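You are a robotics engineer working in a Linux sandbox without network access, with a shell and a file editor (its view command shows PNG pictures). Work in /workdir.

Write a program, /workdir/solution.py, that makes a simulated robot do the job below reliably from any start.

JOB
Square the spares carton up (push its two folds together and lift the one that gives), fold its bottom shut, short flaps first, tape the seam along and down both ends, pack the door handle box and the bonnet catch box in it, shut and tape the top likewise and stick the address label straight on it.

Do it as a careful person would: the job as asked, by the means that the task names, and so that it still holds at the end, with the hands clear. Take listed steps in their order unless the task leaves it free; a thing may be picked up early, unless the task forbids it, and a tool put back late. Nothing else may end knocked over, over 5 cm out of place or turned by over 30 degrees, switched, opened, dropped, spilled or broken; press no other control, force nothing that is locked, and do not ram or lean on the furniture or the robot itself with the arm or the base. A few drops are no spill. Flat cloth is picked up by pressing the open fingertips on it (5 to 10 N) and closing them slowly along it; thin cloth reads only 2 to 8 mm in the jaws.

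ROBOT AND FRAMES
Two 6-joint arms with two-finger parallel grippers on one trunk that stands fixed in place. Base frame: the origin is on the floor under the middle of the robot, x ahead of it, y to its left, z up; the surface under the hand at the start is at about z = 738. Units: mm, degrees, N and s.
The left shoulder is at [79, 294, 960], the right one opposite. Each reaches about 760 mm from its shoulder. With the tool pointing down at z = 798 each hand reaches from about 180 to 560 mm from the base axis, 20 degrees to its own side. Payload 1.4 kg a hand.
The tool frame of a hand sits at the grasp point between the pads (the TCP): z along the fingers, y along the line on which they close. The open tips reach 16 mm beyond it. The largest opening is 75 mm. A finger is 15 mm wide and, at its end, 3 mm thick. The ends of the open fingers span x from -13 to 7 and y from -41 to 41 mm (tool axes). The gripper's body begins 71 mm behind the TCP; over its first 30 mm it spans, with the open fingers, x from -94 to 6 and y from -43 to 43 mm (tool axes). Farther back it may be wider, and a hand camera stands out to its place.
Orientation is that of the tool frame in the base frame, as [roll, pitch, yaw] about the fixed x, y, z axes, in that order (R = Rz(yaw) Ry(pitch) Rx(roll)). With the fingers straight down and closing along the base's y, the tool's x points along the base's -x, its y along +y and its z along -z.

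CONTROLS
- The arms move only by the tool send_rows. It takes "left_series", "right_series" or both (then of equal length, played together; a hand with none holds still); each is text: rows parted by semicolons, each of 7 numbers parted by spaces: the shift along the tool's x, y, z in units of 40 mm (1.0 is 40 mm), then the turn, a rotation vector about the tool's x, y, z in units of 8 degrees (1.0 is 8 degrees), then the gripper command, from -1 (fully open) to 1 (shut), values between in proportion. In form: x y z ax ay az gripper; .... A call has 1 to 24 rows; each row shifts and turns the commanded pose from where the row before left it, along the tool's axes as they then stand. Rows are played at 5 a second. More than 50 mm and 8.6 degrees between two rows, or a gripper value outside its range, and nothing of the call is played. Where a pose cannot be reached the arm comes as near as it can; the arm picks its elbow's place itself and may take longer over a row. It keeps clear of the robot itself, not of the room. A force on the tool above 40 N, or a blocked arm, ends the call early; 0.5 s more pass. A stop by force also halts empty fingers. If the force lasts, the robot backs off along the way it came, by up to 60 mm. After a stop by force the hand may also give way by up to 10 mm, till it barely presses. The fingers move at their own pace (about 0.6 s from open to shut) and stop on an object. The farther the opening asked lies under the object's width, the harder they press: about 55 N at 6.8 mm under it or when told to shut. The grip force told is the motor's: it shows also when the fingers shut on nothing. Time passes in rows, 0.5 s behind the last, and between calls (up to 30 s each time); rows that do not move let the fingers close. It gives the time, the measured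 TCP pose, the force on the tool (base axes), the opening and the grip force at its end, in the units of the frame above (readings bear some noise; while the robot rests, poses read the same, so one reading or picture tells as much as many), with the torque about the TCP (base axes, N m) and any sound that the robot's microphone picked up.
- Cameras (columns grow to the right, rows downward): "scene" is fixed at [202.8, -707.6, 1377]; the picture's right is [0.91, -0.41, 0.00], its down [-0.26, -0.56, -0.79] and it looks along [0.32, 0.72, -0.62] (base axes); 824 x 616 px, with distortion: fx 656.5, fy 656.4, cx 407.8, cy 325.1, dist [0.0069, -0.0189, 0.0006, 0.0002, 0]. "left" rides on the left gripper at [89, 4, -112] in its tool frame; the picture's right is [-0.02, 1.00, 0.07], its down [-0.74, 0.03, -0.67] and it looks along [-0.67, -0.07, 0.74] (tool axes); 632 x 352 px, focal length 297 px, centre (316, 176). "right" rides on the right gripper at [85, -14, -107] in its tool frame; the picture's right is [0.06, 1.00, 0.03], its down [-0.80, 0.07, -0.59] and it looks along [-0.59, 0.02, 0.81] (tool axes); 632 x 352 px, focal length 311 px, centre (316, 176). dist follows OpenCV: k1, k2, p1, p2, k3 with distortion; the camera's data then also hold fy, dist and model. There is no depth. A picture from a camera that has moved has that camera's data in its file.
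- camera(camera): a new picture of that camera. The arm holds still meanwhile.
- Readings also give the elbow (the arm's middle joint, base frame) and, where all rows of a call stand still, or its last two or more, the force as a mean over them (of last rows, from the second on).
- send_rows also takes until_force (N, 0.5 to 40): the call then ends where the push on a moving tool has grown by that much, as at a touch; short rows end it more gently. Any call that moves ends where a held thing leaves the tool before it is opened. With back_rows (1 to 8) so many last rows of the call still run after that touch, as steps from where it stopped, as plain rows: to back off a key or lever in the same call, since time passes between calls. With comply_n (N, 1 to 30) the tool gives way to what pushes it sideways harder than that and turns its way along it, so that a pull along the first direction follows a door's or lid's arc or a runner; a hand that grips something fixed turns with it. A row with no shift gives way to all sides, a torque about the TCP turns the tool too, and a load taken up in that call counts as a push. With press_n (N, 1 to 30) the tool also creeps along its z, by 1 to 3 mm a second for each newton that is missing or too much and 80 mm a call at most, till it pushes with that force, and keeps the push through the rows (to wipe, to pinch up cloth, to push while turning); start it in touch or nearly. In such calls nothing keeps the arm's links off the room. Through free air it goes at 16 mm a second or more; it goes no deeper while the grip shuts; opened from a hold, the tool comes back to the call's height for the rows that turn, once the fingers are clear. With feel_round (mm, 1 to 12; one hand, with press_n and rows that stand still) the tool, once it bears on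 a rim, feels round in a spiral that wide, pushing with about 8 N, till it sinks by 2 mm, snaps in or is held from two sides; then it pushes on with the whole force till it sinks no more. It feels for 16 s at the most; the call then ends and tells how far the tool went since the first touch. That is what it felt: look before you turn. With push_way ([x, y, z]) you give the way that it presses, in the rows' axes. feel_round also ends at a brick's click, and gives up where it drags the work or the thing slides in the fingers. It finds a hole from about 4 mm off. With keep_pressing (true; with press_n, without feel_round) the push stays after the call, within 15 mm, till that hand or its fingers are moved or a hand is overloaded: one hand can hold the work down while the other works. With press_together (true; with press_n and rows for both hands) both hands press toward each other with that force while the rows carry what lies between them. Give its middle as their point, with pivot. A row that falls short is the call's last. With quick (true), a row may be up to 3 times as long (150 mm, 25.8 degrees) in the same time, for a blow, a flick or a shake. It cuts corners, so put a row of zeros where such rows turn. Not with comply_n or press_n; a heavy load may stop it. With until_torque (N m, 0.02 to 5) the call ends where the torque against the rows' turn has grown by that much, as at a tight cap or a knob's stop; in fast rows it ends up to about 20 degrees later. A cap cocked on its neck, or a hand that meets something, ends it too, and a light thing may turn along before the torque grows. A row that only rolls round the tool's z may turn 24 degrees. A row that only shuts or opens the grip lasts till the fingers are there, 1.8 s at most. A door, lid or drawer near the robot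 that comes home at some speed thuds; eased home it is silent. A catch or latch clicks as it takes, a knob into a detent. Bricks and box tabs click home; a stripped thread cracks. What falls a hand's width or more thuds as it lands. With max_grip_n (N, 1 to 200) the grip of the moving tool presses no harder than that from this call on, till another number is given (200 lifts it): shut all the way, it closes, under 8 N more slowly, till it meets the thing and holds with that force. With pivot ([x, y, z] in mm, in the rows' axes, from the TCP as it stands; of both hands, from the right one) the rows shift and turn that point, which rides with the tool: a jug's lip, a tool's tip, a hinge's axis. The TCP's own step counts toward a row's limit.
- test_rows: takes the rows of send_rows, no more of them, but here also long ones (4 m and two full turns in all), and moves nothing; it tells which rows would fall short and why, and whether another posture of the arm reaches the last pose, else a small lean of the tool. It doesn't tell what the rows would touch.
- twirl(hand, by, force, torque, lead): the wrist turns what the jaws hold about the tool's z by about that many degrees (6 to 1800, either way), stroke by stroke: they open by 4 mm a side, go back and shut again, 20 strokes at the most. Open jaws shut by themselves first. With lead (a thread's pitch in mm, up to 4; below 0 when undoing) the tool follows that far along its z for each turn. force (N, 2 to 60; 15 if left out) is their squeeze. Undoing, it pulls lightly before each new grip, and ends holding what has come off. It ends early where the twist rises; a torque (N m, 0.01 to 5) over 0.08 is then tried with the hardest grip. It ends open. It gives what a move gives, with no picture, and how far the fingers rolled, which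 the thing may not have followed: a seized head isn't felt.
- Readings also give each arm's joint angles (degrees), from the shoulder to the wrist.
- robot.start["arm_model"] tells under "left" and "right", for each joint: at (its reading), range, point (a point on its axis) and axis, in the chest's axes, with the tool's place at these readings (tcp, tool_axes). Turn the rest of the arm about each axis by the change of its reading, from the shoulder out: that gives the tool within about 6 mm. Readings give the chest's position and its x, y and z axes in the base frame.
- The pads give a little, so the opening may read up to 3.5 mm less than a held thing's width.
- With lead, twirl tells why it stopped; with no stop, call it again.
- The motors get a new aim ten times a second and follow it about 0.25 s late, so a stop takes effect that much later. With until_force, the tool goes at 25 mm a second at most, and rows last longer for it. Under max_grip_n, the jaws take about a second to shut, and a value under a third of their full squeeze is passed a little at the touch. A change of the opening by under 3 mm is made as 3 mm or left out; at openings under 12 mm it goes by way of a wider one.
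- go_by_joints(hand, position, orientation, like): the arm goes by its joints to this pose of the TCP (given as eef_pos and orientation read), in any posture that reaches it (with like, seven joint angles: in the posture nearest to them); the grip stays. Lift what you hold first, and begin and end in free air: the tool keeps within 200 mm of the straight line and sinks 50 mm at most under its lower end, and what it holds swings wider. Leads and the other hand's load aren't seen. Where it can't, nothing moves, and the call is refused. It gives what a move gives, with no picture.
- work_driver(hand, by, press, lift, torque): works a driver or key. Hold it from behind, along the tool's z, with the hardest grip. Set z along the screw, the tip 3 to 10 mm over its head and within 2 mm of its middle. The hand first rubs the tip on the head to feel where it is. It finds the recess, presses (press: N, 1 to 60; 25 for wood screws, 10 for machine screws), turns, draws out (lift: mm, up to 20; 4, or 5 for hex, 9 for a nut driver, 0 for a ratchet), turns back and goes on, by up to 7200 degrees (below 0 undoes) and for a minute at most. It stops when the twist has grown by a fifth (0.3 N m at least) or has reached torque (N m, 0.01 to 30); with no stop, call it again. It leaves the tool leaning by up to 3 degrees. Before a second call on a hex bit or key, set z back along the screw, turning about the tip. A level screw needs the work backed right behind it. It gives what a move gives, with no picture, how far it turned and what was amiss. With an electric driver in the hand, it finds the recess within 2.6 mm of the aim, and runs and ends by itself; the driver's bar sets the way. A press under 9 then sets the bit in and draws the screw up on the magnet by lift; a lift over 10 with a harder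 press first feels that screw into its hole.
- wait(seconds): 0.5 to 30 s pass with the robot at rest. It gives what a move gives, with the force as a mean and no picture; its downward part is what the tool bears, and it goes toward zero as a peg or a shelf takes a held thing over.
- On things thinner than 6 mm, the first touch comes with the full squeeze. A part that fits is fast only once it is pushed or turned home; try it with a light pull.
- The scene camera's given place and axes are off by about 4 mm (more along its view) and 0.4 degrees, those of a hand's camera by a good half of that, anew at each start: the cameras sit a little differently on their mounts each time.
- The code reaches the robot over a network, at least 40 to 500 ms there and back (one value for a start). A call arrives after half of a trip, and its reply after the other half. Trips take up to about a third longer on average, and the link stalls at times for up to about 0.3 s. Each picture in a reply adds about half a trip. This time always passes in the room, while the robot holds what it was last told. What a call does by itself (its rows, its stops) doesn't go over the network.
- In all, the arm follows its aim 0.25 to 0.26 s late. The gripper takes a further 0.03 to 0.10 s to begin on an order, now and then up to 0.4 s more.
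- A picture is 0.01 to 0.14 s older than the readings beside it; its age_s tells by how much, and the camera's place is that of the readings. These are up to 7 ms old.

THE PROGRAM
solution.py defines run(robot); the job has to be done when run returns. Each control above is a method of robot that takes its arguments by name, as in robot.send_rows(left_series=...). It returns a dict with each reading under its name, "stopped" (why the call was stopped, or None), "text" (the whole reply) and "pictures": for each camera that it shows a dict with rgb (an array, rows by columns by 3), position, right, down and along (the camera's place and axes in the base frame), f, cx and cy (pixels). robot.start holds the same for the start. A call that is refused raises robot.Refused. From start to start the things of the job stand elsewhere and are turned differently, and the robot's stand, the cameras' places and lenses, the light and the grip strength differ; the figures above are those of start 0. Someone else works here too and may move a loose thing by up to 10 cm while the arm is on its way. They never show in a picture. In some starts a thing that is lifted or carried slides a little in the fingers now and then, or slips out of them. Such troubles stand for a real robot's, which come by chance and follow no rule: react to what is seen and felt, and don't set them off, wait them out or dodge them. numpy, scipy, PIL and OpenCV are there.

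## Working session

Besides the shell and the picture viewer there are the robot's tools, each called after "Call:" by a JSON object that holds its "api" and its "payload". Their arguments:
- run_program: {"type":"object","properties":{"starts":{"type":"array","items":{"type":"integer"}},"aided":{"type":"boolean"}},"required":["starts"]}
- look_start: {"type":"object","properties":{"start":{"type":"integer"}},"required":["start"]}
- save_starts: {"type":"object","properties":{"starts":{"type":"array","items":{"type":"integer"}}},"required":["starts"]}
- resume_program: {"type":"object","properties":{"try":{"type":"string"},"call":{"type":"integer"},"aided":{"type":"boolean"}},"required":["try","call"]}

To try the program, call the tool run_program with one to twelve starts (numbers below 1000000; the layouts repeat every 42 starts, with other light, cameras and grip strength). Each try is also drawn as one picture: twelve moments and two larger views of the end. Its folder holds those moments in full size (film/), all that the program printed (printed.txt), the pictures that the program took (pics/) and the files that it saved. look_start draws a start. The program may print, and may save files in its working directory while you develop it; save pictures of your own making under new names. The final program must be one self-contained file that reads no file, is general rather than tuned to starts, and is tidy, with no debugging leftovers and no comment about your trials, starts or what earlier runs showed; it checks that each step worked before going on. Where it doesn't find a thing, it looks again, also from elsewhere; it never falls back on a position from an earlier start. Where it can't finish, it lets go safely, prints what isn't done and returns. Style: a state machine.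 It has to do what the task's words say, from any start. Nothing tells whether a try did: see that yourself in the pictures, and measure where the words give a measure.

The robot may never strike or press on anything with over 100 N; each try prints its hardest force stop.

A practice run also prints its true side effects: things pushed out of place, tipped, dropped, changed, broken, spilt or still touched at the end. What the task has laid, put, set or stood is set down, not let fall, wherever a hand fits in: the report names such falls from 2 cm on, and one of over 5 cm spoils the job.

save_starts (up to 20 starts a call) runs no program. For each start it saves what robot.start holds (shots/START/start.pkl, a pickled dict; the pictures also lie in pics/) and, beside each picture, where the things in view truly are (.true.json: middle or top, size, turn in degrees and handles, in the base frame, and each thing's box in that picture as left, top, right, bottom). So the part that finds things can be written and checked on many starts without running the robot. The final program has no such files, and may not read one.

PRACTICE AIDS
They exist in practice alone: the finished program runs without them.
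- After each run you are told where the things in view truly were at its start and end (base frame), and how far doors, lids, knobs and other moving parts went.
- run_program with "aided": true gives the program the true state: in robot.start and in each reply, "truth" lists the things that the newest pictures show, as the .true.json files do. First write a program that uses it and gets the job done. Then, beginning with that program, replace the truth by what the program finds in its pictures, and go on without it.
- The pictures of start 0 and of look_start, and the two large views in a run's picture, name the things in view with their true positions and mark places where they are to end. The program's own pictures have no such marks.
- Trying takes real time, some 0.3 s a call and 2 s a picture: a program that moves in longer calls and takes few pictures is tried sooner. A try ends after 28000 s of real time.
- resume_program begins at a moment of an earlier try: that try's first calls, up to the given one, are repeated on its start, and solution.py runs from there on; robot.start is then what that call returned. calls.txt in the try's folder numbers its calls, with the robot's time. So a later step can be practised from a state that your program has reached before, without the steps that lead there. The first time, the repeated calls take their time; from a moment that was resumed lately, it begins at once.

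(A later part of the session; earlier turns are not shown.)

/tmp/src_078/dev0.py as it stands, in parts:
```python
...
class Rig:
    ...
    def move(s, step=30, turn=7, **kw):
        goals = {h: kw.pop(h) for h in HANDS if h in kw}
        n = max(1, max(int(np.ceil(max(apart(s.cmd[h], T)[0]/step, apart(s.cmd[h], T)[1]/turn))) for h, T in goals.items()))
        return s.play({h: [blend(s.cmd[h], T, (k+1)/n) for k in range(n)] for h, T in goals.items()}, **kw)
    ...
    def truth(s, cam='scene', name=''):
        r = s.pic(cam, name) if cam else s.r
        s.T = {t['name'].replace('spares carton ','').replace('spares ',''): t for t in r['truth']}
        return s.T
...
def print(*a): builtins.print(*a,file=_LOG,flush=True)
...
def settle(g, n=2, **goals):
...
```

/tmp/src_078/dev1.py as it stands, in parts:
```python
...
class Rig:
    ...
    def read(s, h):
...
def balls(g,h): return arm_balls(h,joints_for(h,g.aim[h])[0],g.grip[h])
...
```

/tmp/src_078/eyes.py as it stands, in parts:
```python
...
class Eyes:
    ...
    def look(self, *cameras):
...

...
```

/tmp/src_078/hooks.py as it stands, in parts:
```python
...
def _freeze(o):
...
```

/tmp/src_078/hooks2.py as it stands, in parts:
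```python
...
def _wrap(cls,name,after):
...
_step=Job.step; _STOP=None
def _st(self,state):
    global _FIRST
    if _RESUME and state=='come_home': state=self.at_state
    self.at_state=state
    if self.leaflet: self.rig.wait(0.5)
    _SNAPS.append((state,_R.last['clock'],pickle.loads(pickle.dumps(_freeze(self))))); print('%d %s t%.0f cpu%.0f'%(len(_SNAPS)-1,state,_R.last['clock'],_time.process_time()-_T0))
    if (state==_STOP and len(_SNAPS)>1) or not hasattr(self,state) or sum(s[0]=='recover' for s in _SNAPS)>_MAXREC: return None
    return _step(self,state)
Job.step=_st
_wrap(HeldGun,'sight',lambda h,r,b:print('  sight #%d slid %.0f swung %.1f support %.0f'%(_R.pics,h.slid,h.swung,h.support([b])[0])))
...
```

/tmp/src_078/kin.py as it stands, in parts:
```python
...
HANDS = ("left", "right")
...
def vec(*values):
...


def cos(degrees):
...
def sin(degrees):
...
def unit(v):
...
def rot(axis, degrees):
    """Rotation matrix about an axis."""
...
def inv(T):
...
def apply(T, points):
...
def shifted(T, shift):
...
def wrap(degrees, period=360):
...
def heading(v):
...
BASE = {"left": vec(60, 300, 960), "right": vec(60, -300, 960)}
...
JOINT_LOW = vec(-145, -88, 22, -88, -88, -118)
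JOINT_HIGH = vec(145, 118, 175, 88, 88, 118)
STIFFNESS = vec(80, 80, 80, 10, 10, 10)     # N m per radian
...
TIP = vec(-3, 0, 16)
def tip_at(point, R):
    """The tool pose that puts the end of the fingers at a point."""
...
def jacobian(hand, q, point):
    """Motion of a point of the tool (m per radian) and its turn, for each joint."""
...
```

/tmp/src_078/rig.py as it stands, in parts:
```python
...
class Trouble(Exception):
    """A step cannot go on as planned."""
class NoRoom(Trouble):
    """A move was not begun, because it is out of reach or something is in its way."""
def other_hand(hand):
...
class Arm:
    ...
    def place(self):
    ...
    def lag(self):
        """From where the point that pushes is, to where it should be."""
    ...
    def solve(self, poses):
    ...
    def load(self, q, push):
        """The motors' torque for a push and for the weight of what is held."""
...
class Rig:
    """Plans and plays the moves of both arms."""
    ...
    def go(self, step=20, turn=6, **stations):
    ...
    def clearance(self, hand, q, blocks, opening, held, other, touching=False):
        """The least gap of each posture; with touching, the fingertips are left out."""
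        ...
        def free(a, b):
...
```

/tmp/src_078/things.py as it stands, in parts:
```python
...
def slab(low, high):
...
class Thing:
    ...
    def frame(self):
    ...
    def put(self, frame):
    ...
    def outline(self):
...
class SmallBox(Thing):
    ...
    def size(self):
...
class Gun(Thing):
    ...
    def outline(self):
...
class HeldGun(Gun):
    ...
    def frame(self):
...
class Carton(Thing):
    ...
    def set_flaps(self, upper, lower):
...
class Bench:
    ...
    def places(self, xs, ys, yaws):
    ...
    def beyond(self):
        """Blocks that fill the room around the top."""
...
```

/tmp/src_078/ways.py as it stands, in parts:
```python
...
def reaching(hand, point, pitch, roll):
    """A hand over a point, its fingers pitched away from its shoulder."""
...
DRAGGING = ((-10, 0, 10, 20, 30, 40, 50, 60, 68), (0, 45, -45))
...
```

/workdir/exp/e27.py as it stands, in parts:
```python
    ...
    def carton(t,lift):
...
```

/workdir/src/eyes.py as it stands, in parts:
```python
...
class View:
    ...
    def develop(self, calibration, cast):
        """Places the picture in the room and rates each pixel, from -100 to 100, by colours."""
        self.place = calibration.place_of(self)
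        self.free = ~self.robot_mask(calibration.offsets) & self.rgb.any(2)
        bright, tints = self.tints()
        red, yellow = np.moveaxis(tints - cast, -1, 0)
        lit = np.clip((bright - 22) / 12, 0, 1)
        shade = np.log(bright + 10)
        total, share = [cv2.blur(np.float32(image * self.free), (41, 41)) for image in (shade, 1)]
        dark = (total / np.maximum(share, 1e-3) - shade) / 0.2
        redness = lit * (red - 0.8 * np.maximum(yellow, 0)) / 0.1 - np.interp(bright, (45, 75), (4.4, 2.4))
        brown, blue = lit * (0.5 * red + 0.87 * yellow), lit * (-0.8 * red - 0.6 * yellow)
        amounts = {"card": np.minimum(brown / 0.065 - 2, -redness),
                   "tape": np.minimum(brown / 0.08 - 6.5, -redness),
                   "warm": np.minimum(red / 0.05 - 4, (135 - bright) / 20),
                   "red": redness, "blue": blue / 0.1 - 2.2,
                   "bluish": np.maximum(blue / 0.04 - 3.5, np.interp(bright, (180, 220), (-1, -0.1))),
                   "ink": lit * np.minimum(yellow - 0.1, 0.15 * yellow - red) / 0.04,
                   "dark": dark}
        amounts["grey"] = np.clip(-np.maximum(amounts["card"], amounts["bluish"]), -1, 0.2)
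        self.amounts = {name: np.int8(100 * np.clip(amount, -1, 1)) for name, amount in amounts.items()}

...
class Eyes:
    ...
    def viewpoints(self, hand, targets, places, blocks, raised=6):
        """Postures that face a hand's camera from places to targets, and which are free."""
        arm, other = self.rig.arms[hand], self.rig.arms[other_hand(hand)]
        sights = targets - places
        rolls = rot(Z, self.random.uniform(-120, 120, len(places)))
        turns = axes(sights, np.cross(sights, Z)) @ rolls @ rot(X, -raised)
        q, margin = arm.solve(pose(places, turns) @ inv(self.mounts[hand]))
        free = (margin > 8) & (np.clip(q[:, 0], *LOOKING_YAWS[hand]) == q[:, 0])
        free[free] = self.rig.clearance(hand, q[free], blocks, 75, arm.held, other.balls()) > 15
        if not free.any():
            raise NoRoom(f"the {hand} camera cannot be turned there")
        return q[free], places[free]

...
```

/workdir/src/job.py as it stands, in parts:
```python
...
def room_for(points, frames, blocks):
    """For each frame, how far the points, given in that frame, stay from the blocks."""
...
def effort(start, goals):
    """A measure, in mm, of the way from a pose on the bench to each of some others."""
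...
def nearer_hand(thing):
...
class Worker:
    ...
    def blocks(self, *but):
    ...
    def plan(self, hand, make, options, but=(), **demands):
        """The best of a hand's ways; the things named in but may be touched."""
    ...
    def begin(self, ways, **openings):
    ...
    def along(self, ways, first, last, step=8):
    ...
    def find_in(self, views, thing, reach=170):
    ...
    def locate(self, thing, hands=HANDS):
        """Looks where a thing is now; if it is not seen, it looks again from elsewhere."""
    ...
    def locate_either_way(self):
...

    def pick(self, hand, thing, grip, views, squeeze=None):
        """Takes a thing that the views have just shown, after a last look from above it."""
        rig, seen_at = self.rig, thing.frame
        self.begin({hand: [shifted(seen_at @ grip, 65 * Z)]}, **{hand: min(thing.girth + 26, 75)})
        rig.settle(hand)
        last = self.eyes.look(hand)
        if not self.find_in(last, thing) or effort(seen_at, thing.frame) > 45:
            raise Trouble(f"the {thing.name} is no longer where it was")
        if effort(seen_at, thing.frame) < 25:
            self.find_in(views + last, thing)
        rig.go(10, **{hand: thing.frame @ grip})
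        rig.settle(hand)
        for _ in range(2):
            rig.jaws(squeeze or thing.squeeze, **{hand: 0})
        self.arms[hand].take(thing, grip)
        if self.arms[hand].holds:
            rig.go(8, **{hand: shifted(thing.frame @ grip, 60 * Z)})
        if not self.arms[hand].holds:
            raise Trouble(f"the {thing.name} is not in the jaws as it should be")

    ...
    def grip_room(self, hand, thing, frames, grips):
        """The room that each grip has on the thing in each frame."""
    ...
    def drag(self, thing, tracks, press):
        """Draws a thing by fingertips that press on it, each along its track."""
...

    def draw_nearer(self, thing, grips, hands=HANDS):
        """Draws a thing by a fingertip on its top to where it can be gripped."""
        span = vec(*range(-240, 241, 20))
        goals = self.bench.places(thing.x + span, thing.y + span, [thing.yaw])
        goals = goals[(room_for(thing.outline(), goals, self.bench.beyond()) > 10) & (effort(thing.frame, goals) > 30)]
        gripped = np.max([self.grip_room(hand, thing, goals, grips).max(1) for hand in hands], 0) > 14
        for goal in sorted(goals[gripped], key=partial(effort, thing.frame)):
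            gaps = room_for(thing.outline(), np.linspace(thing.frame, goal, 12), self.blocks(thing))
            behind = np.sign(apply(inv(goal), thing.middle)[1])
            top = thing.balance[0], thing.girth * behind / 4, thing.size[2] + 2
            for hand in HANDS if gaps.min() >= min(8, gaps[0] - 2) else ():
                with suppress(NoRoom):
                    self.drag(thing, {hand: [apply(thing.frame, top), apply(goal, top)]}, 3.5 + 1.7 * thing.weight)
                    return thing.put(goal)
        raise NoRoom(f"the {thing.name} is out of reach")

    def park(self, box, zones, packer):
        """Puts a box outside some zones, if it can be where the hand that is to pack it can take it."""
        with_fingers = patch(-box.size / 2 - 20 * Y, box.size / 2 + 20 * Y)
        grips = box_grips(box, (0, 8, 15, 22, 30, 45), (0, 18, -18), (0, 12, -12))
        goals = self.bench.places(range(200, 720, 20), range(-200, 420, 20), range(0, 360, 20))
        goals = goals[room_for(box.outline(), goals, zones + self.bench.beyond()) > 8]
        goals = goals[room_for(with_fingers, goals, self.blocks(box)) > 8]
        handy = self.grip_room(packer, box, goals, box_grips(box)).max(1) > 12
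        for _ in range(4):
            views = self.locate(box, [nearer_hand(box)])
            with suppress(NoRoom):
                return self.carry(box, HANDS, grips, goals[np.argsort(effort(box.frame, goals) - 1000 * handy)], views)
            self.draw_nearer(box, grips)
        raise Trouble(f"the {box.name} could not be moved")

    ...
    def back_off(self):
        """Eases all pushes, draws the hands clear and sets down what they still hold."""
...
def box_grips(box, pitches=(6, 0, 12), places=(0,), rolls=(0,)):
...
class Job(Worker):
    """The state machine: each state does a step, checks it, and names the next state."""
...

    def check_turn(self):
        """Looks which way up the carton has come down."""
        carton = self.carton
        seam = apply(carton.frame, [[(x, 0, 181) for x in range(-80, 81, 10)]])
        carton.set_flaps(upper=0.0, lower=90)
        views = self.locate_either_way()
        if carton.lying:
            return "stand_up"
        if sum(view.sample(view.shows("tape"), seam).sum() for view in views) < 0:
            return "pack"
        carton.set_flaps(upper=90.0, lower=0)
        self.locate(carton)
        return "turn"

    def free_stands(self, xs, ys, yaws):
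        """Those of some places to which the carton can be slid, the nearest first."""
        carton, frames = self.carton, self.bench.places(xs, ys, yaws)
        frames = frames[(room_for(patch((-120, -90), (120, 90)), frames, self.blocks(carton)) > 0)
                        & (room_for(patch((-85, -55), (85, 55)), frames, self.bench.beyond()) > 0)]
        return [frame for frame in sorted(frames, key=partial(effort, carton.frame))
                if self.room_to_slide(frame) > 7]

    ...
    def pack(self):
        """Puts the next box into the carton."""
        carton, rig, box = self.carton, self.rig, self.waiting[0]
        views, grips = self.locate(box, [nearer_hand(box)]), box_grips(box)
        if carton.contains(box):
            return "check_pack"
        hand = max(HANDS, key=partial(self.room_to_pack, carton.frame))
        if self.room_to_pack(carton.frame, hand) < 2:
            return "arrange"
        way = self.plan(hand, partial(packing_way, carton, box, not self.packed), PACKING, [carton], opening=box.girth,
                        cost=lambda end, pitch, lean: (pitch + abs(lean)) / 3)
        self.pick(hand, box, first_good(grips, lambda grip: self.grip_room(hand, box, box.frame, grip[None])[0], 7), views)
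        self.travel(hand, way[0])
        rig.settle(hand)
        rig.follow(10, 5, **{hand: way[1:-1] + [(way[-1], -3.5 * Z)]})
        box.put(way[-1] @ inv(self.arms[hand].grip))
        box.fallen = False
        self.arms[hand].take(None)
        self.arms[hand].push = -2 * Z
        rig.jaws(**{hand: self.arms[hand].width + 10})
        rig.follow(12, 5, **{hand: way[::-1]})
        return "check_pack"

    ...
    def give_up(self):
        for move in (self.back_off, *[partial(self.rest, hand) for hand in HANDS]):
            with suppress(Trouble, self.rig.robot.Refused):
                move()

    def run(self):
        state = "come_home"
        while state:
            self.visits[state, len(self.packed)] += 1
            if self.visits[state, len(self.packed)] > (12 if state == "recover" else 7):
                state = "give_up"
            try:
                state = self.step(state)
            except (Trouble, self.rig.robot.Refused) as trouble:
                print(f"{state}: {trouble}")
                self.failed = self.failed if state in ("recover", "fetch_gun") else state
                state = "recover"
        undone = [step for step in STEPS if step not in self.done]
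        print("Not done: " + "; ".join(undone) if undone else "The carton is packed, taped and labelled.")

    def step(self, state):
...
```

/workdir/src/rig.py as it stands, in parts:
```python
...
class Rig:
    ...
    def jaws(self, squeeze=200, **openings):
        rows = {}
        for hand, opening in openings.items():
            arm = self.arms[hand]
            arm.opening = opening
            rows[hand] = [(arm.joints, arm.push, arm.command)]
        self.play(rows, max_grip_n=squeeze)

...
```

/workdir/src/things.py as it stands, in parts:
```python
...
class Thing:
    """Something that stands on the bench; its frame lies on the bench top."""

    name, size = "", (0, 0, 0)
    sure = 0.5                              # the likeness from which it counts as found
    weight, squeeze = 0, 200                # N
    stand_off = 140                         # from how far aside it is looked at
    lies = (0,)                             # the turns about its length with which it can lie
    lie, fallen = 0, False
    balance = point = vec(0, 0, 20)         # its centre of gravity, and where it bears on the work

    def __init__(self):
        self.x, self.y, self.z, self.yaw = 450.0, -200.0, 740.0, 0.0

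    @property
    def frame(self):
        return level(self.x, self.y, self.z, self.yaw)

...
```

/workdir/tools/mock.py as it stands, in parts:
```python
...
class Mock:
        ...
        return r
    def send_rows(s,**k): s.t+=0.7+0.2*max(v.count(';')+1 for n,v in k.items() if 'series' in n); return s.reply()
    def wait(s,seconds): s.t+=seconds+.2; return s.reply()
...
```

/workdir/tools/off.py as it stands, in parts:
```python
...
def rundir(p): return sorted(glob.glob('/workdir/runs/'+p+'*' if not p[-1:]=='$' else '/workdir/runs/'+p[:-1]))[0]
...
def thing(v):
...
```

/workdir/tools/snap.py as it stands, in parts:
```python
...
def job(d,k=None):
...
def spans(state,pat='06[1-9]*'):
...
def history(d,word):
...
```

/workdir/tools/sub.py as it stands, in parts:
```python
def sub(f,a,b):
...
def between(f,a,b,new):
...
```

```bash
cd /workdir && cat > /tmp/a.py <<'E'
exec(open('/workdir/tools/snap.py').read())
# lag at the last packing station, and far-box geometry
for s in (1,12,16,34,4,10,22,25,39):
    d=sorted(glob.glob('/workdir/runs/07[5-8]_start%d'%s))
    if not d: print(s,'none'); continue
    d=d[-1].split('/')[-1]+'$'
    L=pickle.load(open(rundir(d)+'/log.pkl','rb'))
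    k=[i for i,x in enumerate(L['snaps']) if x[0]=='lay_out'][0]
    J=job(d,k)
    for b in J.boxes:
        g=box_grips(b,(0,8,15,22,30,45),(0,18,-18),(0,12,-12))
        h=nearer_hand(b)
        print(d,b.name[:4],'(%.0f %.0f %.0f)'%(b.x,b.y,b.yaw),h,'r %.0f'%np.linalg.norm((b.middle-BASE[h])[:2]),'rel yaw %.0f'%wrap(b.yaw-heading(b.middle-BASE[h]),180),'room',[int(J.grip_room(hh,b,b.frame,g).max()) for hh in HANDS])
E
python3 /tmp/a.py; grep -n "def box_grip\b" -A8 src/ways.py; grep -n "def box_grip(" -A30 src/ways.py; ls runs | tail -12
```

```text
078_start1$ door (516 -107 -27) right r 496 rel yaw -50 room [23, 23]
078_start1$ bonn (293 -67 122) right r 330 rel yaw 77 room [34, 35]
078_start12$ door (690 39 -106) left r 682 rel yaw -84 room [-102, -47]
078_start12$ bonn (451 5 107) left r 490 rel yaw -36 room [35, 33]
078_start16$ door (454 210 168) left r 404 rel yaw 1 room [30, -14]
078_start16$ bonn (611 -93 -92) right r 588 rel yaw 68 room [-26, 19]
076_start34$ door (527 181 47) left r 482 rel yaw 61 room [29, 16]
076_start34$ bonn (600 -127 -48) right r 567 rel yaw -66 room [2, 22]
078_start4$ door (463 -15 -175) right r 494 rel yaw -30 room [31, 31]
078_start4$ bonn (590 96 -163) left r 568 rel yaw 38 room [22, 15]
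078_start10$ door (557 178 96) left r 512 rel yaw -70 room [23, -34]
078_start10$ bonn (408 92 -44) left r 405 rel yaw -13 room [26, 13]
22 none
076_start25$ door (603 -32 -106) right r 606 rel yaw 48 room [-35, 13]
076_start25$ bonn (467 -24 83) right r 492 rel yaw 49 room [30, 30]
077_start39$ door (533 139 102) left r 499 rel yaw -59 room [28, -8]
077_start39$ bonn (665 88 180) left r 641 rel yaw 19 room [2, -34]
177:def box_grip(box, side, pitch, roll):
178-    """A hand that holds a box across its width, near its top, in the box's frame."""
179-    return pose(Z * (box.size[2] - 7), rot(X, roll) @ rot(Z, 90 - 90 * side) @ rot(Y, -pitch) @ TOOL_DOWN)
180-
181-
182-def in_carton(carton, box, end, x, y, z, pitch, lean):
183-    """A hand that holds a box at a height over the carton's floor, its camera toward one end."""
184-    return carton.frame @ pose((end * x, y, z + box.size[2] + 1),
185-                               rot(X, lean) @ rot(Z, 90 - 90 * end) @ rot(Y, -pitch) @ TOOL_DOWN)
177:def box_grip(box, side, pitch, roll):
178-    """A hand that holds a box across its width, near its top, in the box's frame."""
179-    return pose(Z * (box.size[2] - 7), rot(X, roll) @ rot(Z, 90 - 90 * side) @ rot(Y, -pitch) @ TOOL_DOWN)
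180-
181-
182-def in_carton(carton, box, end, x, y, z, pitch, lean):
183-    """A hand that holds a box at a height over the carton's floor, its camera toward one end."""
184-    return carton.frame @ pose((end * x, y, z + box.size[2] + 1),
185-                               rot(X, lean) @ rot(Z, 90 - 90 * end) @ rot(Y, -pitch) @ TOOL_DOWN)
186-
187-
188-def packing_way(carton, box, first, end, pitch, lean):
189-    """A box goes down the middle of the carton and then aside, the hand leaning clear of the
190-    wall: the first box to the far side, the second to the near one."""
191-    at = partial(in_carton, carton, box, end)
192-    aside, last = (63 - box.girth / 2, 19) if first else (box.girth / 2 - 53, -9)
193-    return [at(-10, 0, 212, pitch, lean), at(-10, 0, 150, 0.7 * pitch, 0.7 * lean),
194-            at(-6, 0, 95, 3 + 0.3 * pitch, 0.3 * lean), at(10, 0.25 * aside, 62, 8, 0.3 * last),
195-            at(12, 0.75 * aside, 33, 6, 0.7 * last), at(12, aside, 0.42 * abs(last), 6, last)]
196-
197-
198-def sweeping_way(carton, box, end, pitch, lean):
199-    """Shut fingers go down by the near wall and sweep a box that has fallen in to the far side."""
200-    at = partial(in_carton, carton, box, end)
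201-    down = packing_way(carton, box, False, end, pitch, lean)[:4]
202-    return down + [at(12, -46, 36, 6, -20), at(12, -50, 9, 6, -23), at(12, -15, 10, 6, -7),
203-                   (at(12, 66 - box.girth, 10, 6, 9), 1.2 * carton.frame[:3, 1])] + down[::-1]
204-
205-
206-PACKING = (EITHER, (0, 16, 32), (-15, 0, 15, 25))
207-
077_start40
077_start41
078_start1
078_start10
078_start11
078_start12
078_start13
078_start16
078_start37
078_start4
078_start40
078_start9
```

```bash
cd /workdir && cat > /tmp/a.py <<'E'
exec(open('/workdir/tools/snap.py').read())
J=job('078_start12$',3)
for r in range(560,800,20):
    p=BASE['left']*(1,1,0)+vec(r*cos(-22),r*sin(-22),738+28)
    m=[(pitch,J.arms['left'].solve(tip_at(p,reaching('left',p,pitch,0)))) for pitch in range(0,85,5)]
    ok=[(pitch,q) for pitch,(q,mm) in m if mm>8]
    if not ok: print(r,None); continue
    pitch,q=ok[0]
    Jc=jacobian('left',q,p)[:,:3]; C=Jc.T@(Jc/STIFFNESS[:,None]); R=rot(Z,-22); C=R.T@C@R
    print(r,'pitches',ok[0][0],ok[-1][0],'compl rr %.1f zz %.1f rz %.1f tt %.1f'%(C[0,0],C[2,2],C[0,2],C[1,1]))
for d in ('078_start12','078_start16','075_start16'):
    print(d); os.system("grep -v 'see \|NOT FOUND' /workdir/runs/%s/out.txt | cut -c1-110 | tr '\\n' ';' | cut -c1-1800"%d); print()
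history('078_start12$','door')
E
python3 /tmp/a.py
```

```text
0 come_home t0 cpu0;1 survey t4 cpu0;  gauge [-5.4  2.8 -7.4] [-0.4  0.4  0.8] worst [5.8 2.4 0.6];  bench [548.9 280.8 736.4] -42 cart (285 -232 -123) tape (193 -522 -10) addr (685 -137 -145) leaf (687 -460 -;2 note_gun t192 cpu25;3 lay_out t197 cpu26;4 lay_out t273 cpu34;5 square t280 cpu35;6 stand_up t340 cpu36;7 fold_short t380 cpu42;8 fold_long t464 cpu47;9 take_gun t615 cpu67;10 tape t680 cpu73;  sight #85 slid 2 swung -0.2 support 935;  ! 719.2 heard: rip;  ! 721.4 heard: rip;  ! 727.2 heard: rip;  ! 730.2 heard: rip;  ! 732.0 heard: rip;  ! 734.2 heard: rip;  ! 740.8 heard: rip;  ! 741.9 heard: rip;  ! 743.1 heard: rip;  ! 744.3 heard: rip;  ! 745.7 heard: rip;  ! 747.1 heard: rip;  ! 748.6 heard: rip;  ! 757.8 heard: rip;  ! 764.0 heard: rip;  ! 766.0 heard: rip;  ! 767.5 heard: snap;11 check_tape t803 cpu79;  tape #90 [92. 88. 96. 26. 33.] top min 81 nan 0 [49. 39. 36. 30. 25.];12 turn t832 cpu82;13 check_turn t893 cpu87;14 pack t909 cpu91;15 arrange t918 cpu92;arrange: stopped in row 24 (left hand): the force on the tool passed its limit at 50 N (the readings are from ;16 recover t999 cpu101;17 pack t1020 cpu105;18 arrange t1025 cpu106;arrange: stopped in row 24 (left hand): the force on the tool passed its limit at 58 N (the readings are from ;19 recover t1044 cpu109;20 pack t1065 cpu114;21 arrange t1070 cpu114;arrange: the door handle box could not be moved;22 recover t1168 cpu122;23 pack t1190 cpu128;24 arrange t1195 cpu128;25 pack t1232 cpu132;26 check_pack t1273 cpu133;27 pack t1291 cpu141;28 arrange t1296 cpu141;29 pack t1332 cpu149;  ! 1367.6 the right forearm leant on something, up to 5 N;30 check_pack t1375 cpu150;31 fold_short t1393 cpu158;32 fold_long t1518 cpu174;33 take_gun t1668 cpu198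;34 tape t1737 cpu209;tape: stopped in row 16 (right hand): t
0 come_home t0 cpu0;1 survey t5 cpu0;  gauge [  2.    5.6 -11. ] [-0.5  0.2  1.1] worst [4.3 2.2 0.4];  bench [274.3 381.5 727.5] -5 cart (419 -88 -116) tape (434 -410 -9) addr (655 88 -95) leaf (862 -170 -85) do;2 note_gun t246 cpu29;3 lay_out t254 cpu29;lay_out: stopped in row 8 (right hand): the held thing left the tool; the commanded pose is now the measured o;4 recover t329 cpu44;5 lay_out t378 cpu47;lay_out: the bonnet catch box is not in the jaws as it should be;6 recover t407 cpu52;7 lay_out t444 cpu55;lay_out: the bonnet catch box is no longer where it was;8 recover t465 cpu60;9 lay_out t500 cpu62;lay_out: the bonnet catch box is no longer where it was;10 recover t521 cpu67;11 lay_out t556 cpu70;lay_out: the bonnet catch box is no longer where it was;12 recover t577 cpu75;13 lay_out t612 cpu77;14 lay_out t704 cpu85;15 square t714 cpu86;16 stand_up t780 cpu87;17 fold_short t831 cpu97;18 fold_long t928 cpu105;19 take_gun t1094 cpu121;20 tape t1172 cpu129;  sight #137 slid 34 swung 4.6 support 1246;tape: the tape gun has shifted in the jaws;21 recover t1202 cpu133;Not done: tape the bottom; pack the door handle box; pack the bonnet catch box; fold the top; tape the top; st;peak MB 398;
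0 come_home t0 cpu0;1 survey t5 cpu0;  gauge [  1.8   6.3 -12.1] [-0.4  0.1  1.3] worst [3.9 2.8 0.4];  bench [274.3 381.5 726.4] -5 cart (420 -88 -116) tape (435 -410 -8) addr (655 89 -96) leaf (860 -164 -86) do;2 lay_out t254 cpu30;lay_out: stopped in row 24 (left hand): the force on the tool passed its limit at 56 N (the readings are from ;3 recover t328 cpu47;4 lay_out t350 cpu49;lay_out: the bonnet catch box could not be moved;5 recover t482 cpu61;6 lay_out t504 cpu63;lay_out: the bonnet catch box could not be moved;7 recover t621 cpu74;8 lay_out t643 cpu75;lay_out: the bonnet catch box could not be moved;9 recover t757 cpu86;10 lay_out t780 cpu87;lay_out: stopped in row 24 (left hand): the force on the tool passed its limit at 40 N (the readings are from ;11 recover t808 cpu94;Not done: square the carton; fold the bottom; tape the bottom; pack the door handle box; pack the bonnet catch;peak MB 374;
560 pitches 20 80 compl rr 0.0 zz 0.0 rz 0.0 tt 0.0
580 pitches 25 80 compl rr 0.0 zz 0.0 rz 0.0 tt 0.0
600 pitches 30 80 compl rr 0.0 zz 0.0 rz 0.0 tt 0.0
620 pitches 35 80 compl rr 0.0 zz 0.0 rz 0.0 tt 0.0
640 pitches 40 80 compl rr 0.0 zz 0.0 rz 0.0 tt 0.0
660 pitches 45 80 compl rr 0.0 zz 0.0 rz 0.0 tt 0.0
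680 pitches 50 80 compl rr 0.0 zz 0.0 rz 0.0 tt 0.0
700 pitches 55 80 compl rr 0.0 zz 0.0 rz 0.0 tt 0.0
720 pitches 60 80 compl rr 0.0 zz 0.0 rz 0.0 tt 0.0
740 pitches 70 80 compl rr 0.0 zz 0.0 rz 0.0 tt 0.0
760 None
780 None
078_start12

078_start16

075_start16

2.2 door handle box [697.  36. 762.] None ['left']
1154.2 door handle box [647.  28. 762.] None ['left']
1159.6 door handle box [603.  31. 762.] None ['left']
1161.2 door handle box [571.  30. 761.] None ['left']
1221.1 door handle box [567.  34. 797.] None ['left']
1223.3 door handle box [389.  15. 805.] None ['left']
1224.9 door handle box [393.  11. 778.] None ['left']
1225.7 door handle box [394.  11. 775.] None ['left']
1227.3 door handle box [395.  12. 767.] None ['left']
1228.7 door handle box [398.  11. 762.] None ['left']
1250.6 door handle box [395.  13. 762.] None ['right']
1253.6 door handle box [393.  12. 815.] None ['right']
1259.0 door handle box [ 410. -217.  990.] None ['right']
1265.1 door handle box [ 447. -232.  785.] None ['right']
1265.9 door handle box [ 446. -231.  776.] None ['right']
1266.9 door handle box [ 448. -230.  769.] None ['right']
1271.9 door handle box [ 451. -229.  769.] None ['right']
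1368.6 door handle box [ 455. -228.  769.] None ['right']
1405.3 door handle box [ 444. -159.  769.] None ['left', 'right']
1408.3 door handle box [429. -77. 769.] None ['left', 'right']
1409.0 door handle box [426. -75. 769.] None ['left', 'right']
1527.9 door handle box [432. -58. 769.] None ['left', 'right']
1528.9 door handle box [426. -53. 769.] None ['left', 'right']
1683.4 door handle box [451. -77. 769.] None ['left', 'right']
1685.0 door handle box [453. -80. 769.] None ['left', 'right']/tmp/a.py:12: SyntaxWarning: invalid escape sequence '\|'
  print(d); os.system("grep -v 'see \|NOT FOUND' /workdir/runs/%s/out.txt | cut -c1-110 | tr '\\n' ';' | cut -c1-1800"%d); print()
```

```bash
cd /workdir && cat > /tmp/a.py <<'E'
exec(open('/workdir/tools/snap.py').read())
J=job('078_start12$',3)
print(JOINT_LOW,JOINT_HIGH,TIP)
for r,pitch in ((500,10),(560,20),(620,35),(680,50),(720,60),(740,70)):
    p=BASE['left']*(1,1,0)+vec(r*cos(-22),r*sin(-22),738+28)
    q=J.arms['left'].solve(tip_at(p,reaching('left',p,pitch,0)))[0]
    Jc=jacobian('left',q,p)[:,:3]; C=Jc.T@(Jc/STIFFNESS[:,None]); R=rot(Z,-22); C=R.T@C@R*1000
    print(r,'compl rr %.1f zz %.1f rz %.1f tt %.1f'%(C[0,0],C[2,2],C[0,2],C[1,1]))
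# lag at end of packing
out=[]
for d,k,t0,t1 in spans('pack','07[78]*'):
    J=job(d,k); L=pickle.load(open(rundir(d)+'/log.pkl','rb'))
    if L['snaps'][k+1][0]!='check_pack': continue
    J2=job(d,k+1); box=J2.waiting[0]
    C=[(n,kw,r) for n,kw,r in L['calls'] if t0<r.get('clock',0)<t1 and n=='send_rows']
    j=[i for i,c in enumerate(C) if 'max_grip_n' in c[1]]
    if not j: continue
    n,kw,r=C[j[-1]-1]; h=[h for h in HANDS if h+'_series' in kw][0]; J.arms[h].read(r)
    out.append('%s%d:%.0f'%(box.name[0],len(J.packed),apply(inv(J.carton.frame),J.arms[h].place[:3,3])[2]-box.size[2]-1-(8 if not J.packed else 4)))
print(*out)
E
python3 /tmp/a.py; ls exp; cat exp/$(ls -t exp | head -1) | head -30
```

```text
[-145.  -88.   22.  -88.  -88. -118.] [145. 118. 175.  88.  88. 118.] [-3.  0. 16.]
500 compl rr 8.5 zz 3.7 rz 2.3 tt 6.6
560 compl rr 8.1 zz 5.0 rz 3.7 tt 7.4
620 compl rr 7.0 zz 7.4 rz 5.4 tt 8.3
680 compl rr 5.3 zz 10.4 rz 6.3 tt 9.3
720 compl rr 3.9 zz 12.6 rz 6.3 tt 10.0
740 compl rr 2.7 zz 14.2 rz 5.9 tt 10.3
d0:-1 b1:-4 d0:-6 b1:-4 d0:-7 b1:5 d0:-7 b1:-4 d0:-4 b1:2 d0:-3 b1:3 d0:-8 b1:3 d0:-9 b1:-3 d0:-5 b1:3 d0:-5 b1:7 d0:144 d0:-6 b1:-2
e1.py
e10.py
e11.py
e12.py
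e13.py
e14.py
e15.py
e16.py
e17.py
e18.py
e19.py
e2.py
e20.py
e21.py
e22.py
e23.py
e24.py
e25.py
e26.py
e27.py
e28.py
e29.py
e3.py
e30.py
e31.py
e32.py
e33.py
e4.py
e5.py
e6.py
e7.py
e8.py
e9.py
f0.py
f1.py
f2.py
f3.py
x1.py
x2.py
x3.py
def _main(job):
    job.come_home(); job.rig.jaws(right=22); rs=np.random.RandomState(1); out=[]; A=job.arms
    def gap(a,b): return gap_between(arm_balls('left',a,0),arm_balls('right',b,22))
    O=list(itertools.product(range(0,120,15),*PRESSING[1:])); path=TAPE_DOWN+TAPE_CUT+TAPE_LEAVE
    job.rig.swing('right',[vec(50,-10,120,10,-40,-20)])
    while len(out)<200:
        c=Carton.standing(level(rs.uniform(395,450),rs.uniform(-160,-80),rs.uniform(728,748),-43),rs.choice([0,90]))
        ql,m=joints_for('left',poses_of(pressing_way(c.top,(15,15),15,*O[rs.randint(len(O))]))[1]); qr,m2=joints_for('right',poses_of(taping_way(c.top,TAPING_GRIP,[path[rs.randint(len(path))]]))[0])
        if min(m,m2)<2 or not 25<gap(ql,qr)<75: continue
        Q={'left':np.array([ql+vec(k,0,0,0,0,0) for k in (30,*np.arange(11,-12,-1)*1.5)]),'right':np.array([qr]*24)}; S={}
        for h in HANDS:
            c=A[h].command; rows=[]
            for T in link_frames(h,Q[h])[-1]:
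                D=inv(c)@T; c=T; rows.append(' '.join('%.4f'%x for x in [*D[:3,3]/40,*to_rotvec(D[:3,:3])/8,1 if h=='left' else .41]))
            S[h+'_series']=';'.join(rows)
        try: out.append((Q,job.rig.robot.test_rows(**S)['text']))
        except Exception as e: out.append((Q,'REF '+str(e)))
    pickle.dump(out,open('probe.pkl','wb'))
```

```bash
cd /workdir && grep -n "^class Gun" -B12 -A62 src/things.py; cat exp/e33.py | head -20
```

```text
241-                most = on.sum()
242-        if most < 30:
243-            raise Trouble("the leaflet was not found")
244-
245-    def parts(self):
246-        return [(apply(self.board, slab((-210, 0, 0), (210, 305, 0))), "pale")]
247-
248-    def blocks(self):
249-        return [block(self.frame @ self.board, (-215, 0, -20), (215, 310, 5)),
250-                block(self.frame, (-215, -80, 0), (215, 100, 40))]
251-
252-
253:class Gun(Thing):
254-    """The tape gun on its plate: x runs along the handle to the nose, the roll lies toward y."""
255-
256-    name, size, sure = "tape gun", (307, 125, 58), 0.25
257-    weight, balance, point, girth = 4.5, vec(10, 0, 29), vec(129, -50, 29), 22
258-    stand_off = 30
259-    lies = {0: (0, 29), 180: (3.5, 28), 90: (7, 56), -90: (22, 55)}     # its slope, and the hub's height
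260-
261-    @property
262-    def rolled(self):
263-        """From the gun on its plate to the gun as it lies."""
264-        slope, height = self.lies[self.lie]
265-        return pose((26, 7, height), rot(Y, -slope) @ rot(X, self.lie)) @ pose((-26, -7, -29))
266-
267-    def parts(self, roll="some card"):
268-        parts = [(slab((-153, -27, 18), (-33, -7, 42)), "bluish"), (drum(26, 7, 54, 5, 53), roll)]
269-        if self.lie % 180:
270-            parts.append((np.vstack([drum(132, -50, 12, 5, 53), drum(60, 45, 3, 5, 53)]), roll))
271-        else:
272-            face = 29 + 25 * cos(self.lie)
273-            parts += [(drum(26, 7, 38, face, face), "any"), (drum(26, 7, 36, face, face), "bluish")]
274-        if self.lie == 180:
275-            parts.append((np.array([(-45, -33, 0), (-45, 23, 0), (62, 23, 0), (138, -55, 0)]), "grey"))
276-        rolled = self.rolled
277-        return [(apply(rolled, corners), colour) for corners, colour in parts]
278-
279-    def sketch(self):
280-        return self.parts("card")
281-
282-    def is_in(self, views):
283-        """The roll alone does not tell how the gun is turned, so the handle has to show too."""
284-        handles = [self.support([view], 1) for view in views]
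285-        return super().is_in(views) and any(total > 0.1 * area + 40 for total, area in handles)
286-
287-    def bounds(self):
288-        return [((-154, -28, 0), (0, -6, 44)), ((-30, -48, 0), (82, 62, 58)), ((82, -63, 0), (154, 20, 58))]
289-
290-    def blocks(self):
291-        return [block(self.frame @ self.rolled, *corners) for corners in self.bounds()]
292-
293-    def outline(self):
294-        return apply(self.rolled, super().outline())
295-
296-    def balls(self):
297-        balls = np.array([(26 + 30 * cos(a), 7 + 30 * sin(a), 29, 30) for a in range(0, 360, 60)]
298-                         + [(141, -50, 15, 15), (141, -50, 43, 15), (110, -15, 29, 29)]
299-                         + [(x, -17, 29, 17) for x in (-60, -100, -140)])
300-        return np.c_[apply(self.rolled, balls[:, :3]), balls[:, 3]]
301-
302-
303-class HeldGun(Gun):
304-    """The gun in a hand; it may have slid along its handle, or swung between the pads."""
305-
306-    def __init__(self, tool, grip):
307-        super().__init__()
308-        self.tool, self.first_grip, self.slid, self.swung = tool, grip, 0.0, 0.0
309-
310-    @property
311-    def grip(self):
312-        return pose(self.slid * X) @ self.first_grip @ pose(R=rot(Y, self.swung))
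313-
314-    @property
315-    def frame(self):

def lab(g,tag,B,*cams):
    if cams: g.truth(cams[0]); T0=g.T; [g.pic(c) for c in cams[1:]]
    else: T0=g.truth()
    t=T0.get('address label')
    print(tag,'t',g.r['clock'],'w',g.r['left_width'],t and (apply(inv(B),t['centre']).round(),t['size'],t['yaw'],t['tilt'],t['foot_top_z']),'FL',np.round(g.r['left_force']),[n for n in T0 if 'label' in n and n not in KNOWN])
def main(g):
    g.truth('scene'); B,H=hinges(g); B=shifted(B,Z*3.4); print(B[:3,3],heading(B[:3,0])); h='left'
    L=pose((545,205,813.7),rot(Z,-101))
    def A(s,back=0,up=0): return L@pose((0,-57+2-back,up),rot(X,-22)@axes(Y,X*s))
    def P(s,x,z,tilt): return B@pose((x,35,z),rot(Y,tilt)@axes(X,-Y*s))@pose((0,0,-16))
    feeder=block(L,(-60,-33,-76),(60,85,0))
    s,=choose(h,lambda s:[A(s,45,15),A(s),P(s,-39,60,25),P(s,-39,6,25)],[(1,-1)],room(g)+[feeder],30)
    g.grip={'left':30,'right':0}
    RR=B[:3,:3]@rot(Y,20)@TOOL_DOWN
    def Q(x,z,f=0,s=1,y=35): return B@tip(vec(x,y,z),rot(X,25)@rot(Y,10)@axes(-Z,Y*s)),-Z*f
    q,=choose('right',lambda s:[Q(x,z,0,s) for x in (-50,50) for z in (0,50)],[(1,-1)],room(g))
    travel(g,'right',Q(100,60,0,q)[0],room(g)+[full(B,5)])
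    travel(g,h,A(s,45,15),room(g)+[full(B,5),feeder]); lab(g,'before',B,'left')
    g.go(left=A(s,25),step=8); e=A(s,25)[:3,3]-g.at(h)[:3,3]; print(e); g.go(left=shifted(A(s,25),e)); g.go(left=shifted(A(s),e),step=6); lab(g,'in',B,'left','scene')
```

```bash
cd /workdir && cat > /tmp/e.py <<'E'
exec(open('/workdir/tools/sub.py').read())
sub('eyes','''        free[free] = self.rig.clearance(hand, q[free], blocks, 75, arm.held, other.balls()) > 15
''','''        in_jaws = [*arm.held, (0, 0, 0, 22)]
        free[free] = self.rig.clearance(hand, q[free], blocks, 75, in_jaws, other.balls()) > 20
''')
sub('eyes','''                   "tape": np.minimum(brown / 0.08 - 6.5, -redness),
''','')
between('job','''    def pick(self''','''        rig.go(10, **{hand: thing.frame @ grip})''','''    def pick(self, hand, thing, grip, views, squeeze=None):
        """Takes a thing that the views have just shown, after a last look from above it. Where
        that look fails in the hand's own shadow, the views have to show the same place twice."""
        rig, seen_at = self.rig, thing.frame
        self.begin({hand: [shifted(seen_at @ grip, 65 * Z)]}, **{hand: min(thing.girth + 26, 75)})
        rig.settle(hand)
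        last, now, doubted, thing.doubted = self.eyes.look(hand), copy.copy(thing), thing.doubted, None
        if self.find_in(last, now) and effort(seen_at, now.frame) < 30:
            self.find_in(views + last, thing)
        elif doubted is None or effort(doubted, seen_at) > 15:
            thing.doubted = seen_at
            raise Trouble(f"the {thing.name} is no longer where it was")
''')
sub('things','''    lie, fallen = 0, False
''','''    lie, fallen, doubted = 0, False, None
''')
between('job','''    def draw_nearer(self''','''    def park(self''','''    def draw_nearer(self, thing, grips, hands=HANDS):
        """Hooks a fingertip over a thing's far edge, and draws it a short way toward where it can be gripped."""
        span = vec(*range(-240, 241, 20))
        goals = self.bench.places(thing.x + span, thing.y + span, [thing.yaw])
        goals = goals[(room_for(thing.outline(), goals, self.bench.beyond()) > 10) & (effort(thing.frame, goals) > 30)]
        gripped = np.max([self.grip_room(hand, thing, goals, grips).max(1) for hand in hands], 0) > 14
        first = nearer_hand(thing)
        for goal in sorted(goals[gripped], key=lambda goal: np.abs(apply(inv(goal), thing.middle)) @ (2, 1, 0)):
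            gaps = room_for(thing.outline(), np.linspace(thing.frame, goal, 12), self.blocks(thing))
            toward = unit(goal[:3, 3] - thing.frame[:3, 3])
            hook = apply(thing.frame, thing.hook(-toward @ thing.frame[:3, :3]))
            for hand in (first, other_hand(first)) if gaps.min() >= min(8, gaps[0] - 2) else ():
                with suppress(NoRoom):
                    self.drag(thing, {hand: [hook, hook + 55 * toward]}, 2.5)
                    return thing.put(shifted(thing.frame, 35 * toward))
        raise NoRoom(f"the {thing.name} is out of reach")

''')
sub('job','''        for _ in range(4):
            views = self.locate(box, [nearer_hand(box)])''','''        for _ in range(7):
            views = self.locate(box, [nearer_hand(box)])''')
sub('things','''    def parts(self):
        body = slab((-.5, -.5, 0)''','''    def hook(self, away):
        """Where a fingertip goes down behind it, on about the side given."""
        return vec(0, np.sign(away[1]) * (self.girth / 2 + 20), self.size[2])

    def parts(self):
        body = slab((-.5, -.5, 0)''')
sub('things','''    def parts(self, roll="some card"):''','''    def hook(self, away):
        return vec(26, 7, 53) + 74 * away

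    def parts(self, roll="some card"):''')
between('job','''    def check_turn(self''','''    def free_stands(self''','''    def feels_shut(self):
        """Whether a fingertip finds the upper end of the standing carton shut."""
        make = partial(dragging_way, "left", [apply(self.carton.frame, 183 * Z)], 10)
        ways = {"left": self.plan("left", make, DRAGGING, [self.carton],
                                  cost=lambda pitch, roll: abs(pitch - 10) + abs(roll))}
        self.begin(ways)
        self.rig.settle("left")
        self.along(ways, 1, 3)
        sunk = self.arms["left"].lag[2]
        self.along(ways, 3, None)
        return sunk < 15

    def check_turn(self):
        """Looks and feels which way up the carton has come down."""
        carton = self.carton
        carton.set_flaps(upper=0.0, lower=90)
        self.locate_either_way()
        if carton.lying:
            return "stand_up"
        if not self.feels_shut():
            return "pack"
        carton.set_flaps(upper=90.0, lower=0)
        self.locate(carton)
        return "turn"

''')
sub('job','''        box.put(way[-1] @ inv(self.arms[hand].grip))
''','''        if self.arms[hand].lag[2] < -22:
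            raise Trouble(f"the {box.name} does not go down into the carton")
        box.put(way[-1] @ inv(self.arms[hand].grip))
''')
sub('job','''            except (Trouble, self.rig.robot.Refused) as trouble:
''','''            except Exception as trouble:
''')
sub('job','''            with suppress(Trouble, self.rig.robot.Refused):
                move()''','''            with suppress(Exception):
                move()''')
s=open('/workdir/src/hooks2.py').read()
s=s.replace('''    return _step(self,state)
''','''    try: return _step(self,state)
    except Trouble: raise
    except Exception as e: print('CRASH',repr(e)[:200],' '.join('%s:%d'%(f.name,f.lineno) for f in _tb.extract_tb(e.__traceback__)[1:])); raise
''')
s+='''_fs=Job.feels_shut
def _fs2(self):
    al=self.along
    def al2(w,a,b,*k):
        al(w,a,b,*k)
        if b==3: print('  felt',self.arms['left'].lag.round())
    self.along=al2
    try: return _fs(self)
    finally: del self.along
Job.feels_shut=_fs2
'''
open('/workdir/src/hooks2.py','w').write(s)
E
python3 /tmp/e.py
cat > exp/h1.py <<'E'
def _main(job):
    job.step('come_home'); job.step('survey'); job.step('note_gun')
    job.at_state='lay_out'; _SNAPS.append(('lay_out',_R.last['clock'],pickle.loads(pickle.dumps(_freeze(job)))))
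    box=max(job.boxes,key=lambda b:b.x); grips=box_grips(box,(0,8,15,22,30,45),(0,18,-18),(0,12,-12))
    f=Rig.follow
    def fol(rig,*a,**ways):
        f(rig,*a,**ways); t=_R.truth[box.name]
        for h in ways: print('   ',h[0],apply(inv(F)@rig.arms[h].place,TIP).round(),'box',apply(inv(F)@job.gauge,t['centre']).round(),t['yaw'],t['tilt'],'F',np.round(_R.last[h+'_force']))
    Rig.follow=fol
    _wrap(Rig,'choose',lambda s,r,h,*a,**k:print('    choose',h,r))
    for i in range(4):
        job.locate(box,[nearer_hand(box)]); F=box.frame
        try: job.draw_nearer(box,grips)
        except Trouble as e: print(e); job.back_off()
E
python3 mk.py x=h1
```

```text
(no output)
```

Call:
{"api": "run_program", "payload": {"starts": [12,16], "aided": true}}

```text
start 12: the program ran to its end; ended at 271 s after 192 calls; force stops 0; side effects: none; picture: runs/079_start12/film.png
truly, at the start (base frame, mm): spares carton middle [335.0, -171.0, 744.0], turned -123.0 degrees; door handle box middle [697.0, 36.0, 762.0], turned -107.0 degrees; spares carton inside top [298.0, -147.0, 821.0], turned -123.0 degrees; bonnet catch box middle [459.0, 1.0, 763.0], turned 107.0 degrees; address label middle [679.0, -119.0, 818.0], turned -146.0 degrees; spares carton left wall middle [352.0, -146.0, 751.0], turned to 2.0 degrees (shut 90.0, open 0.0); spares carton left top flap middle [423.0, -193.0, 751.0], turned to 0.0 degrees (shut 90.0, open 0.0); spares carton front top flap middle [410.0, -220.0, 744.0], turned to 0.0 degrees (shut 90.0, open 0.0); spares carton back wall middle [253.0, -296.0, 753.0], turned to 178.0 degrees (shut 90.0, open 0.0); spares carton left bottom flap middle [281.0, -99.0, 751.0], turned to 0.0 degrees (shut 90.0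, open 0.0); spares carton front bottom flap middle [261.0, -122.0, 744.0], turned to 0.0 degrees (shut 90.0, open 0.0); spares carton back top flap middle [327.0, -345.0, 753.0], turned to 0.0 degrees (shut 90.0, open 0.0); spares carton back bottom flap middle [179.0, -247.0, 753.0], turned to 0.0 degrees (shut 90.0, open 0.0); spares carton right top flap middle [307.0, -368.0, 747.0], turned to -0.0 degrees (shut 90.0, open 0.0); blue tape gun middle [188.0, -523.0, 771.0], turned -12.0 degrees; label feeder middle [693.0, -141.0, 780.0], turned -146.0 degrees
truly, at the end (base frame, mm): spares carton middle [335.0, -171.0, 744.0], turned -123.0 degrees; door handle box middle [582.0, 46.0, 762.0], turned -108.0 degrees; spares carton inside top [298.0, -147.0, 821.0], turned -123.0 degrees; bonnet catch box middle [459.0, 1.0, 763.0], turned 107.0 degrees; address label middle [679.0, -119.0, 818.0], turned -146.0 degrees; label feeder middle [693.0, -141.0, 780.0], turned -146.0 degrees; spares carton left top flap middle [423.0, -193.0, 751.0], turned to 0.0 degrees (shut 90.0, open 0.0); spares carton left wall middle [352.0, -146.0, 751.0], turned to 2.0 degrees (shut 90.0, open 0.0); spares carton left bottom flap middle [281.0, -99.0, 751.0], turned to 0.0 degrees (shut 90.0, open 0.0); spares carton front top flap middle [410.0, -220.0, 744.0], turned to 0.0 degrees (shut 90.0, open 0.0); spares carton back wall middle [253.0, -296.0, 753.0], turned to 178.0 degrees (shut 90.0, open 0.0); spares carton back bottom flap middle [179.0, -247.0, 753.0], turned to 0.0 degrees (shut 90.0, open 0.0); spares carton back top flap middle [327.0, -345.0, 753.0], turned to 0.0 degrees (shut 90.0, open 0.0); spares carton right top flap middle [307.0, -368.0, 747.0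], turned to -0.0 degrees (shut 90.0, open 0.0); spares carton front bottom flap middle [261.0, -122.0, 744.0], turned to 0.0 degrees (shut 90.0, open 0.0); blue tape gun middle [188.0, -523.0, 771.0], turned -12.0 degrees
truly, parts that move: spares carton left wall turns from 90 (shut) to 0 (open) degrees: 2 at the start, 2 to 2 on the way, 2 at the end; spares carton left top flap turns from 90 (shut) to 0 (open) degrees: 0 at the start, 0 to 0 on the way, 0 at the end; spares carton front top flap turns from 90 (shut) to 0 (open) degrees: 0 at the start, 0 to 0 on the way, 0 at the end; spares carton back wall turns from 90 (shut) to 0 (open) degrees: 178 at the start, 178 to 178 on the way, 178 at the end; spares carton left bottom flap turns from 90 (shut) to 0 (open) degrees: 0 at the start, 0 to 0 on the way, 0 at the end; spares carton front bottom flap turns from 90 (shut) to 0 (open) degrees: 0 at the start, 0 to 0 on the way, 0 at the end; spares carton back top flap turns from 90 (shut) to 0 (open) degrees: 0 at the start, 0 to 0 on the way, 0 at the end; spares carton back bottom flap turns from 90 (shut) to 0 (open) degrees: 0 at the start, 0 to 0 on the way, 0 at the end

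start 16: the program ran to its end; ended at 331 s after 194 calls; force stops 0; side effects: none; picture: runs/079_start16/film.png
truly, at the start (base frame, mm): spares carton middle [453.0, -25.0, 739.0], turned -117.0 degrees; door handle box middle [454.0, 204.0, 756.0], turned 168.0 degrees; spares carton inside top [413.0, -5.0, 816.0], turned -117.0 degrees; bonnet catch box middle [611.0, -99.0, 757.0], turned -92.0 degrees; address label middle [631.0, 85.0, 813.0], turned -97.0 degrees; spares carton back bottom flap middle [306.0, -119.0, 749.0], turned to 0.0 degrees (shut 90.0, open 0.0); spares carton right bottom flap middle [296.0, -148.0, 742.0], turned to -0.0 degrees (shut 90.0, open 0.0); spares carton back wall middle [386.0, -159.0, 749.0], turned to 178.0 degrees (shut 90.0, open 0.0); spares carton right wall middle [372.0, -186.0, 742.0], turned to 2.0 degrees (shut 90.0, open 0.0); spares carton left bottom flap middle [391.0, 40.0, 746.0], turned to 0.0 degrees (shut 90.0, open 0.0); spares carton front bottom flap middle [374.0, 15.0, 739.0], turned to 0.0 degrees (shut 90.0, open 0.0); spares carton back top flap middle [465.0, -199.0, 749.0], turned to 0.0 degrees (shut 90.0, open 0.0); spares carton right top flap middle [448.0, -224.0, 742.0], turned to -0.0 degrees (shut 90.0, open 0.0); spares carton left wall middle [466.0, 2.0, 746.0], turned to 2.0 degrees (shut 90.0, open 0.0); spares carton front top flap middle [532.0, -65.0, 739.0], turned to 0.0 degrees (shut 90.0, open 0.0); spares carton left top flap middle [542.0, -36.0, 746.0], turned to 0.0 degrees (shut 90.0, open 0.0)
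truly, at the end (base frame, mm): door handle box middle [454.0, 204.0, 756.0], turned 168.0 degrees; spares carton inside top [413.0, -5.0, 816.0], turned -117.0 degrees; bonnet catch box middle [611.0, -99.0, 757.0], turned -92.0 degrees; address label middle [631.0, 85.0, 813.0], turned -97.0 degrees; spares carton back top flap middle [465.0, -199.0, 749.0], turned to 0.0 degrees (shut 90.0, open 0.0); spares carton front top flap middle [532.0, -65.0, 739.0], turned to 0.0 degrees (shut 90.0, open 0.0); spares carton left top flap middle [542.0, -36.0, 746.0], turned to 0.0 degrees (shut 90.0, open 0.0); spares carton right top flap middle [448.0, -224.0, 742.0], turned to -0.0 degrees (shut 90.0, open 0.0); spares carton back wall middle [386.0, -159.0, 749.0], turned to 178.0 degrees (shut 90.0, open 0.0); spares carton left wall middle [466.0, 2.0, 746.0], turned to 2.0 degrees (shut 90.0, open 0.0); spares carton right wall middle [372.0, -186.0, 742.0], turned to 2.0 degrees (shut 90.0, open 0.0); spares carton back bottom flap middle [306.0, -119.0, 749.0], turned to 0.0 degrees (shut 90.0, open 0.0); spares carton front bottom flap middle [374.0, 15.0, 739.0], turned to 0.0 degrees (shut 90.0, open 0.0); label feeder middle [657.0, 82.0, 775.0], turned -97.0 degrees; spares carton left bottom flap middle [391.0, 40.0, 746.0], turned to 0.0 degrees (shut 90.0, open 0.0); spares carton right bottom flap middle [296.0, -148.0, 742.0], turned to -0.0 degrees (shut 90.0, open 0.0)
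truly, parts that move: spares carton back bottom flap turns from 90 (shut) to 0 (open) degrees: 0 at the start, 0 to 0 on the way, 0 at the end; spares carton right bottom flap turns from 90 (shut) to 0 (open) degrees: -0 at the start, -0 to -0 on the way, -0 at the end; spares carton back wall turns from 90 (shut) to 0 (open) degrees: 178 at the start, 178 to 178 on the way, 178 at the end; spares carton right wall turns from 90 (shut) to 0 (open) degrees: 2 at the start, 2 to 2 on the way, 2 at the end; spares carton left bottom flap turns from 90 (shut) to 0 (open) degrees: 0 at the start, 0 to 0 on the way, 0 at the end; spares carton front bottom flap turns from 90 (shut) to 0 (open) degrees: 0 at the start, 0 to 0 on the way, 0 at the end; spares carton back top flap turns from 90 (shut) to 0 (open) degrees: 0 at the start, 0 to 0 on the way, 0 at the end; spares carton right top flap turns from 90 (shut) to 0 (open) degrees: -0 at the start, -0 to -0 on the way, -0 at the end
```

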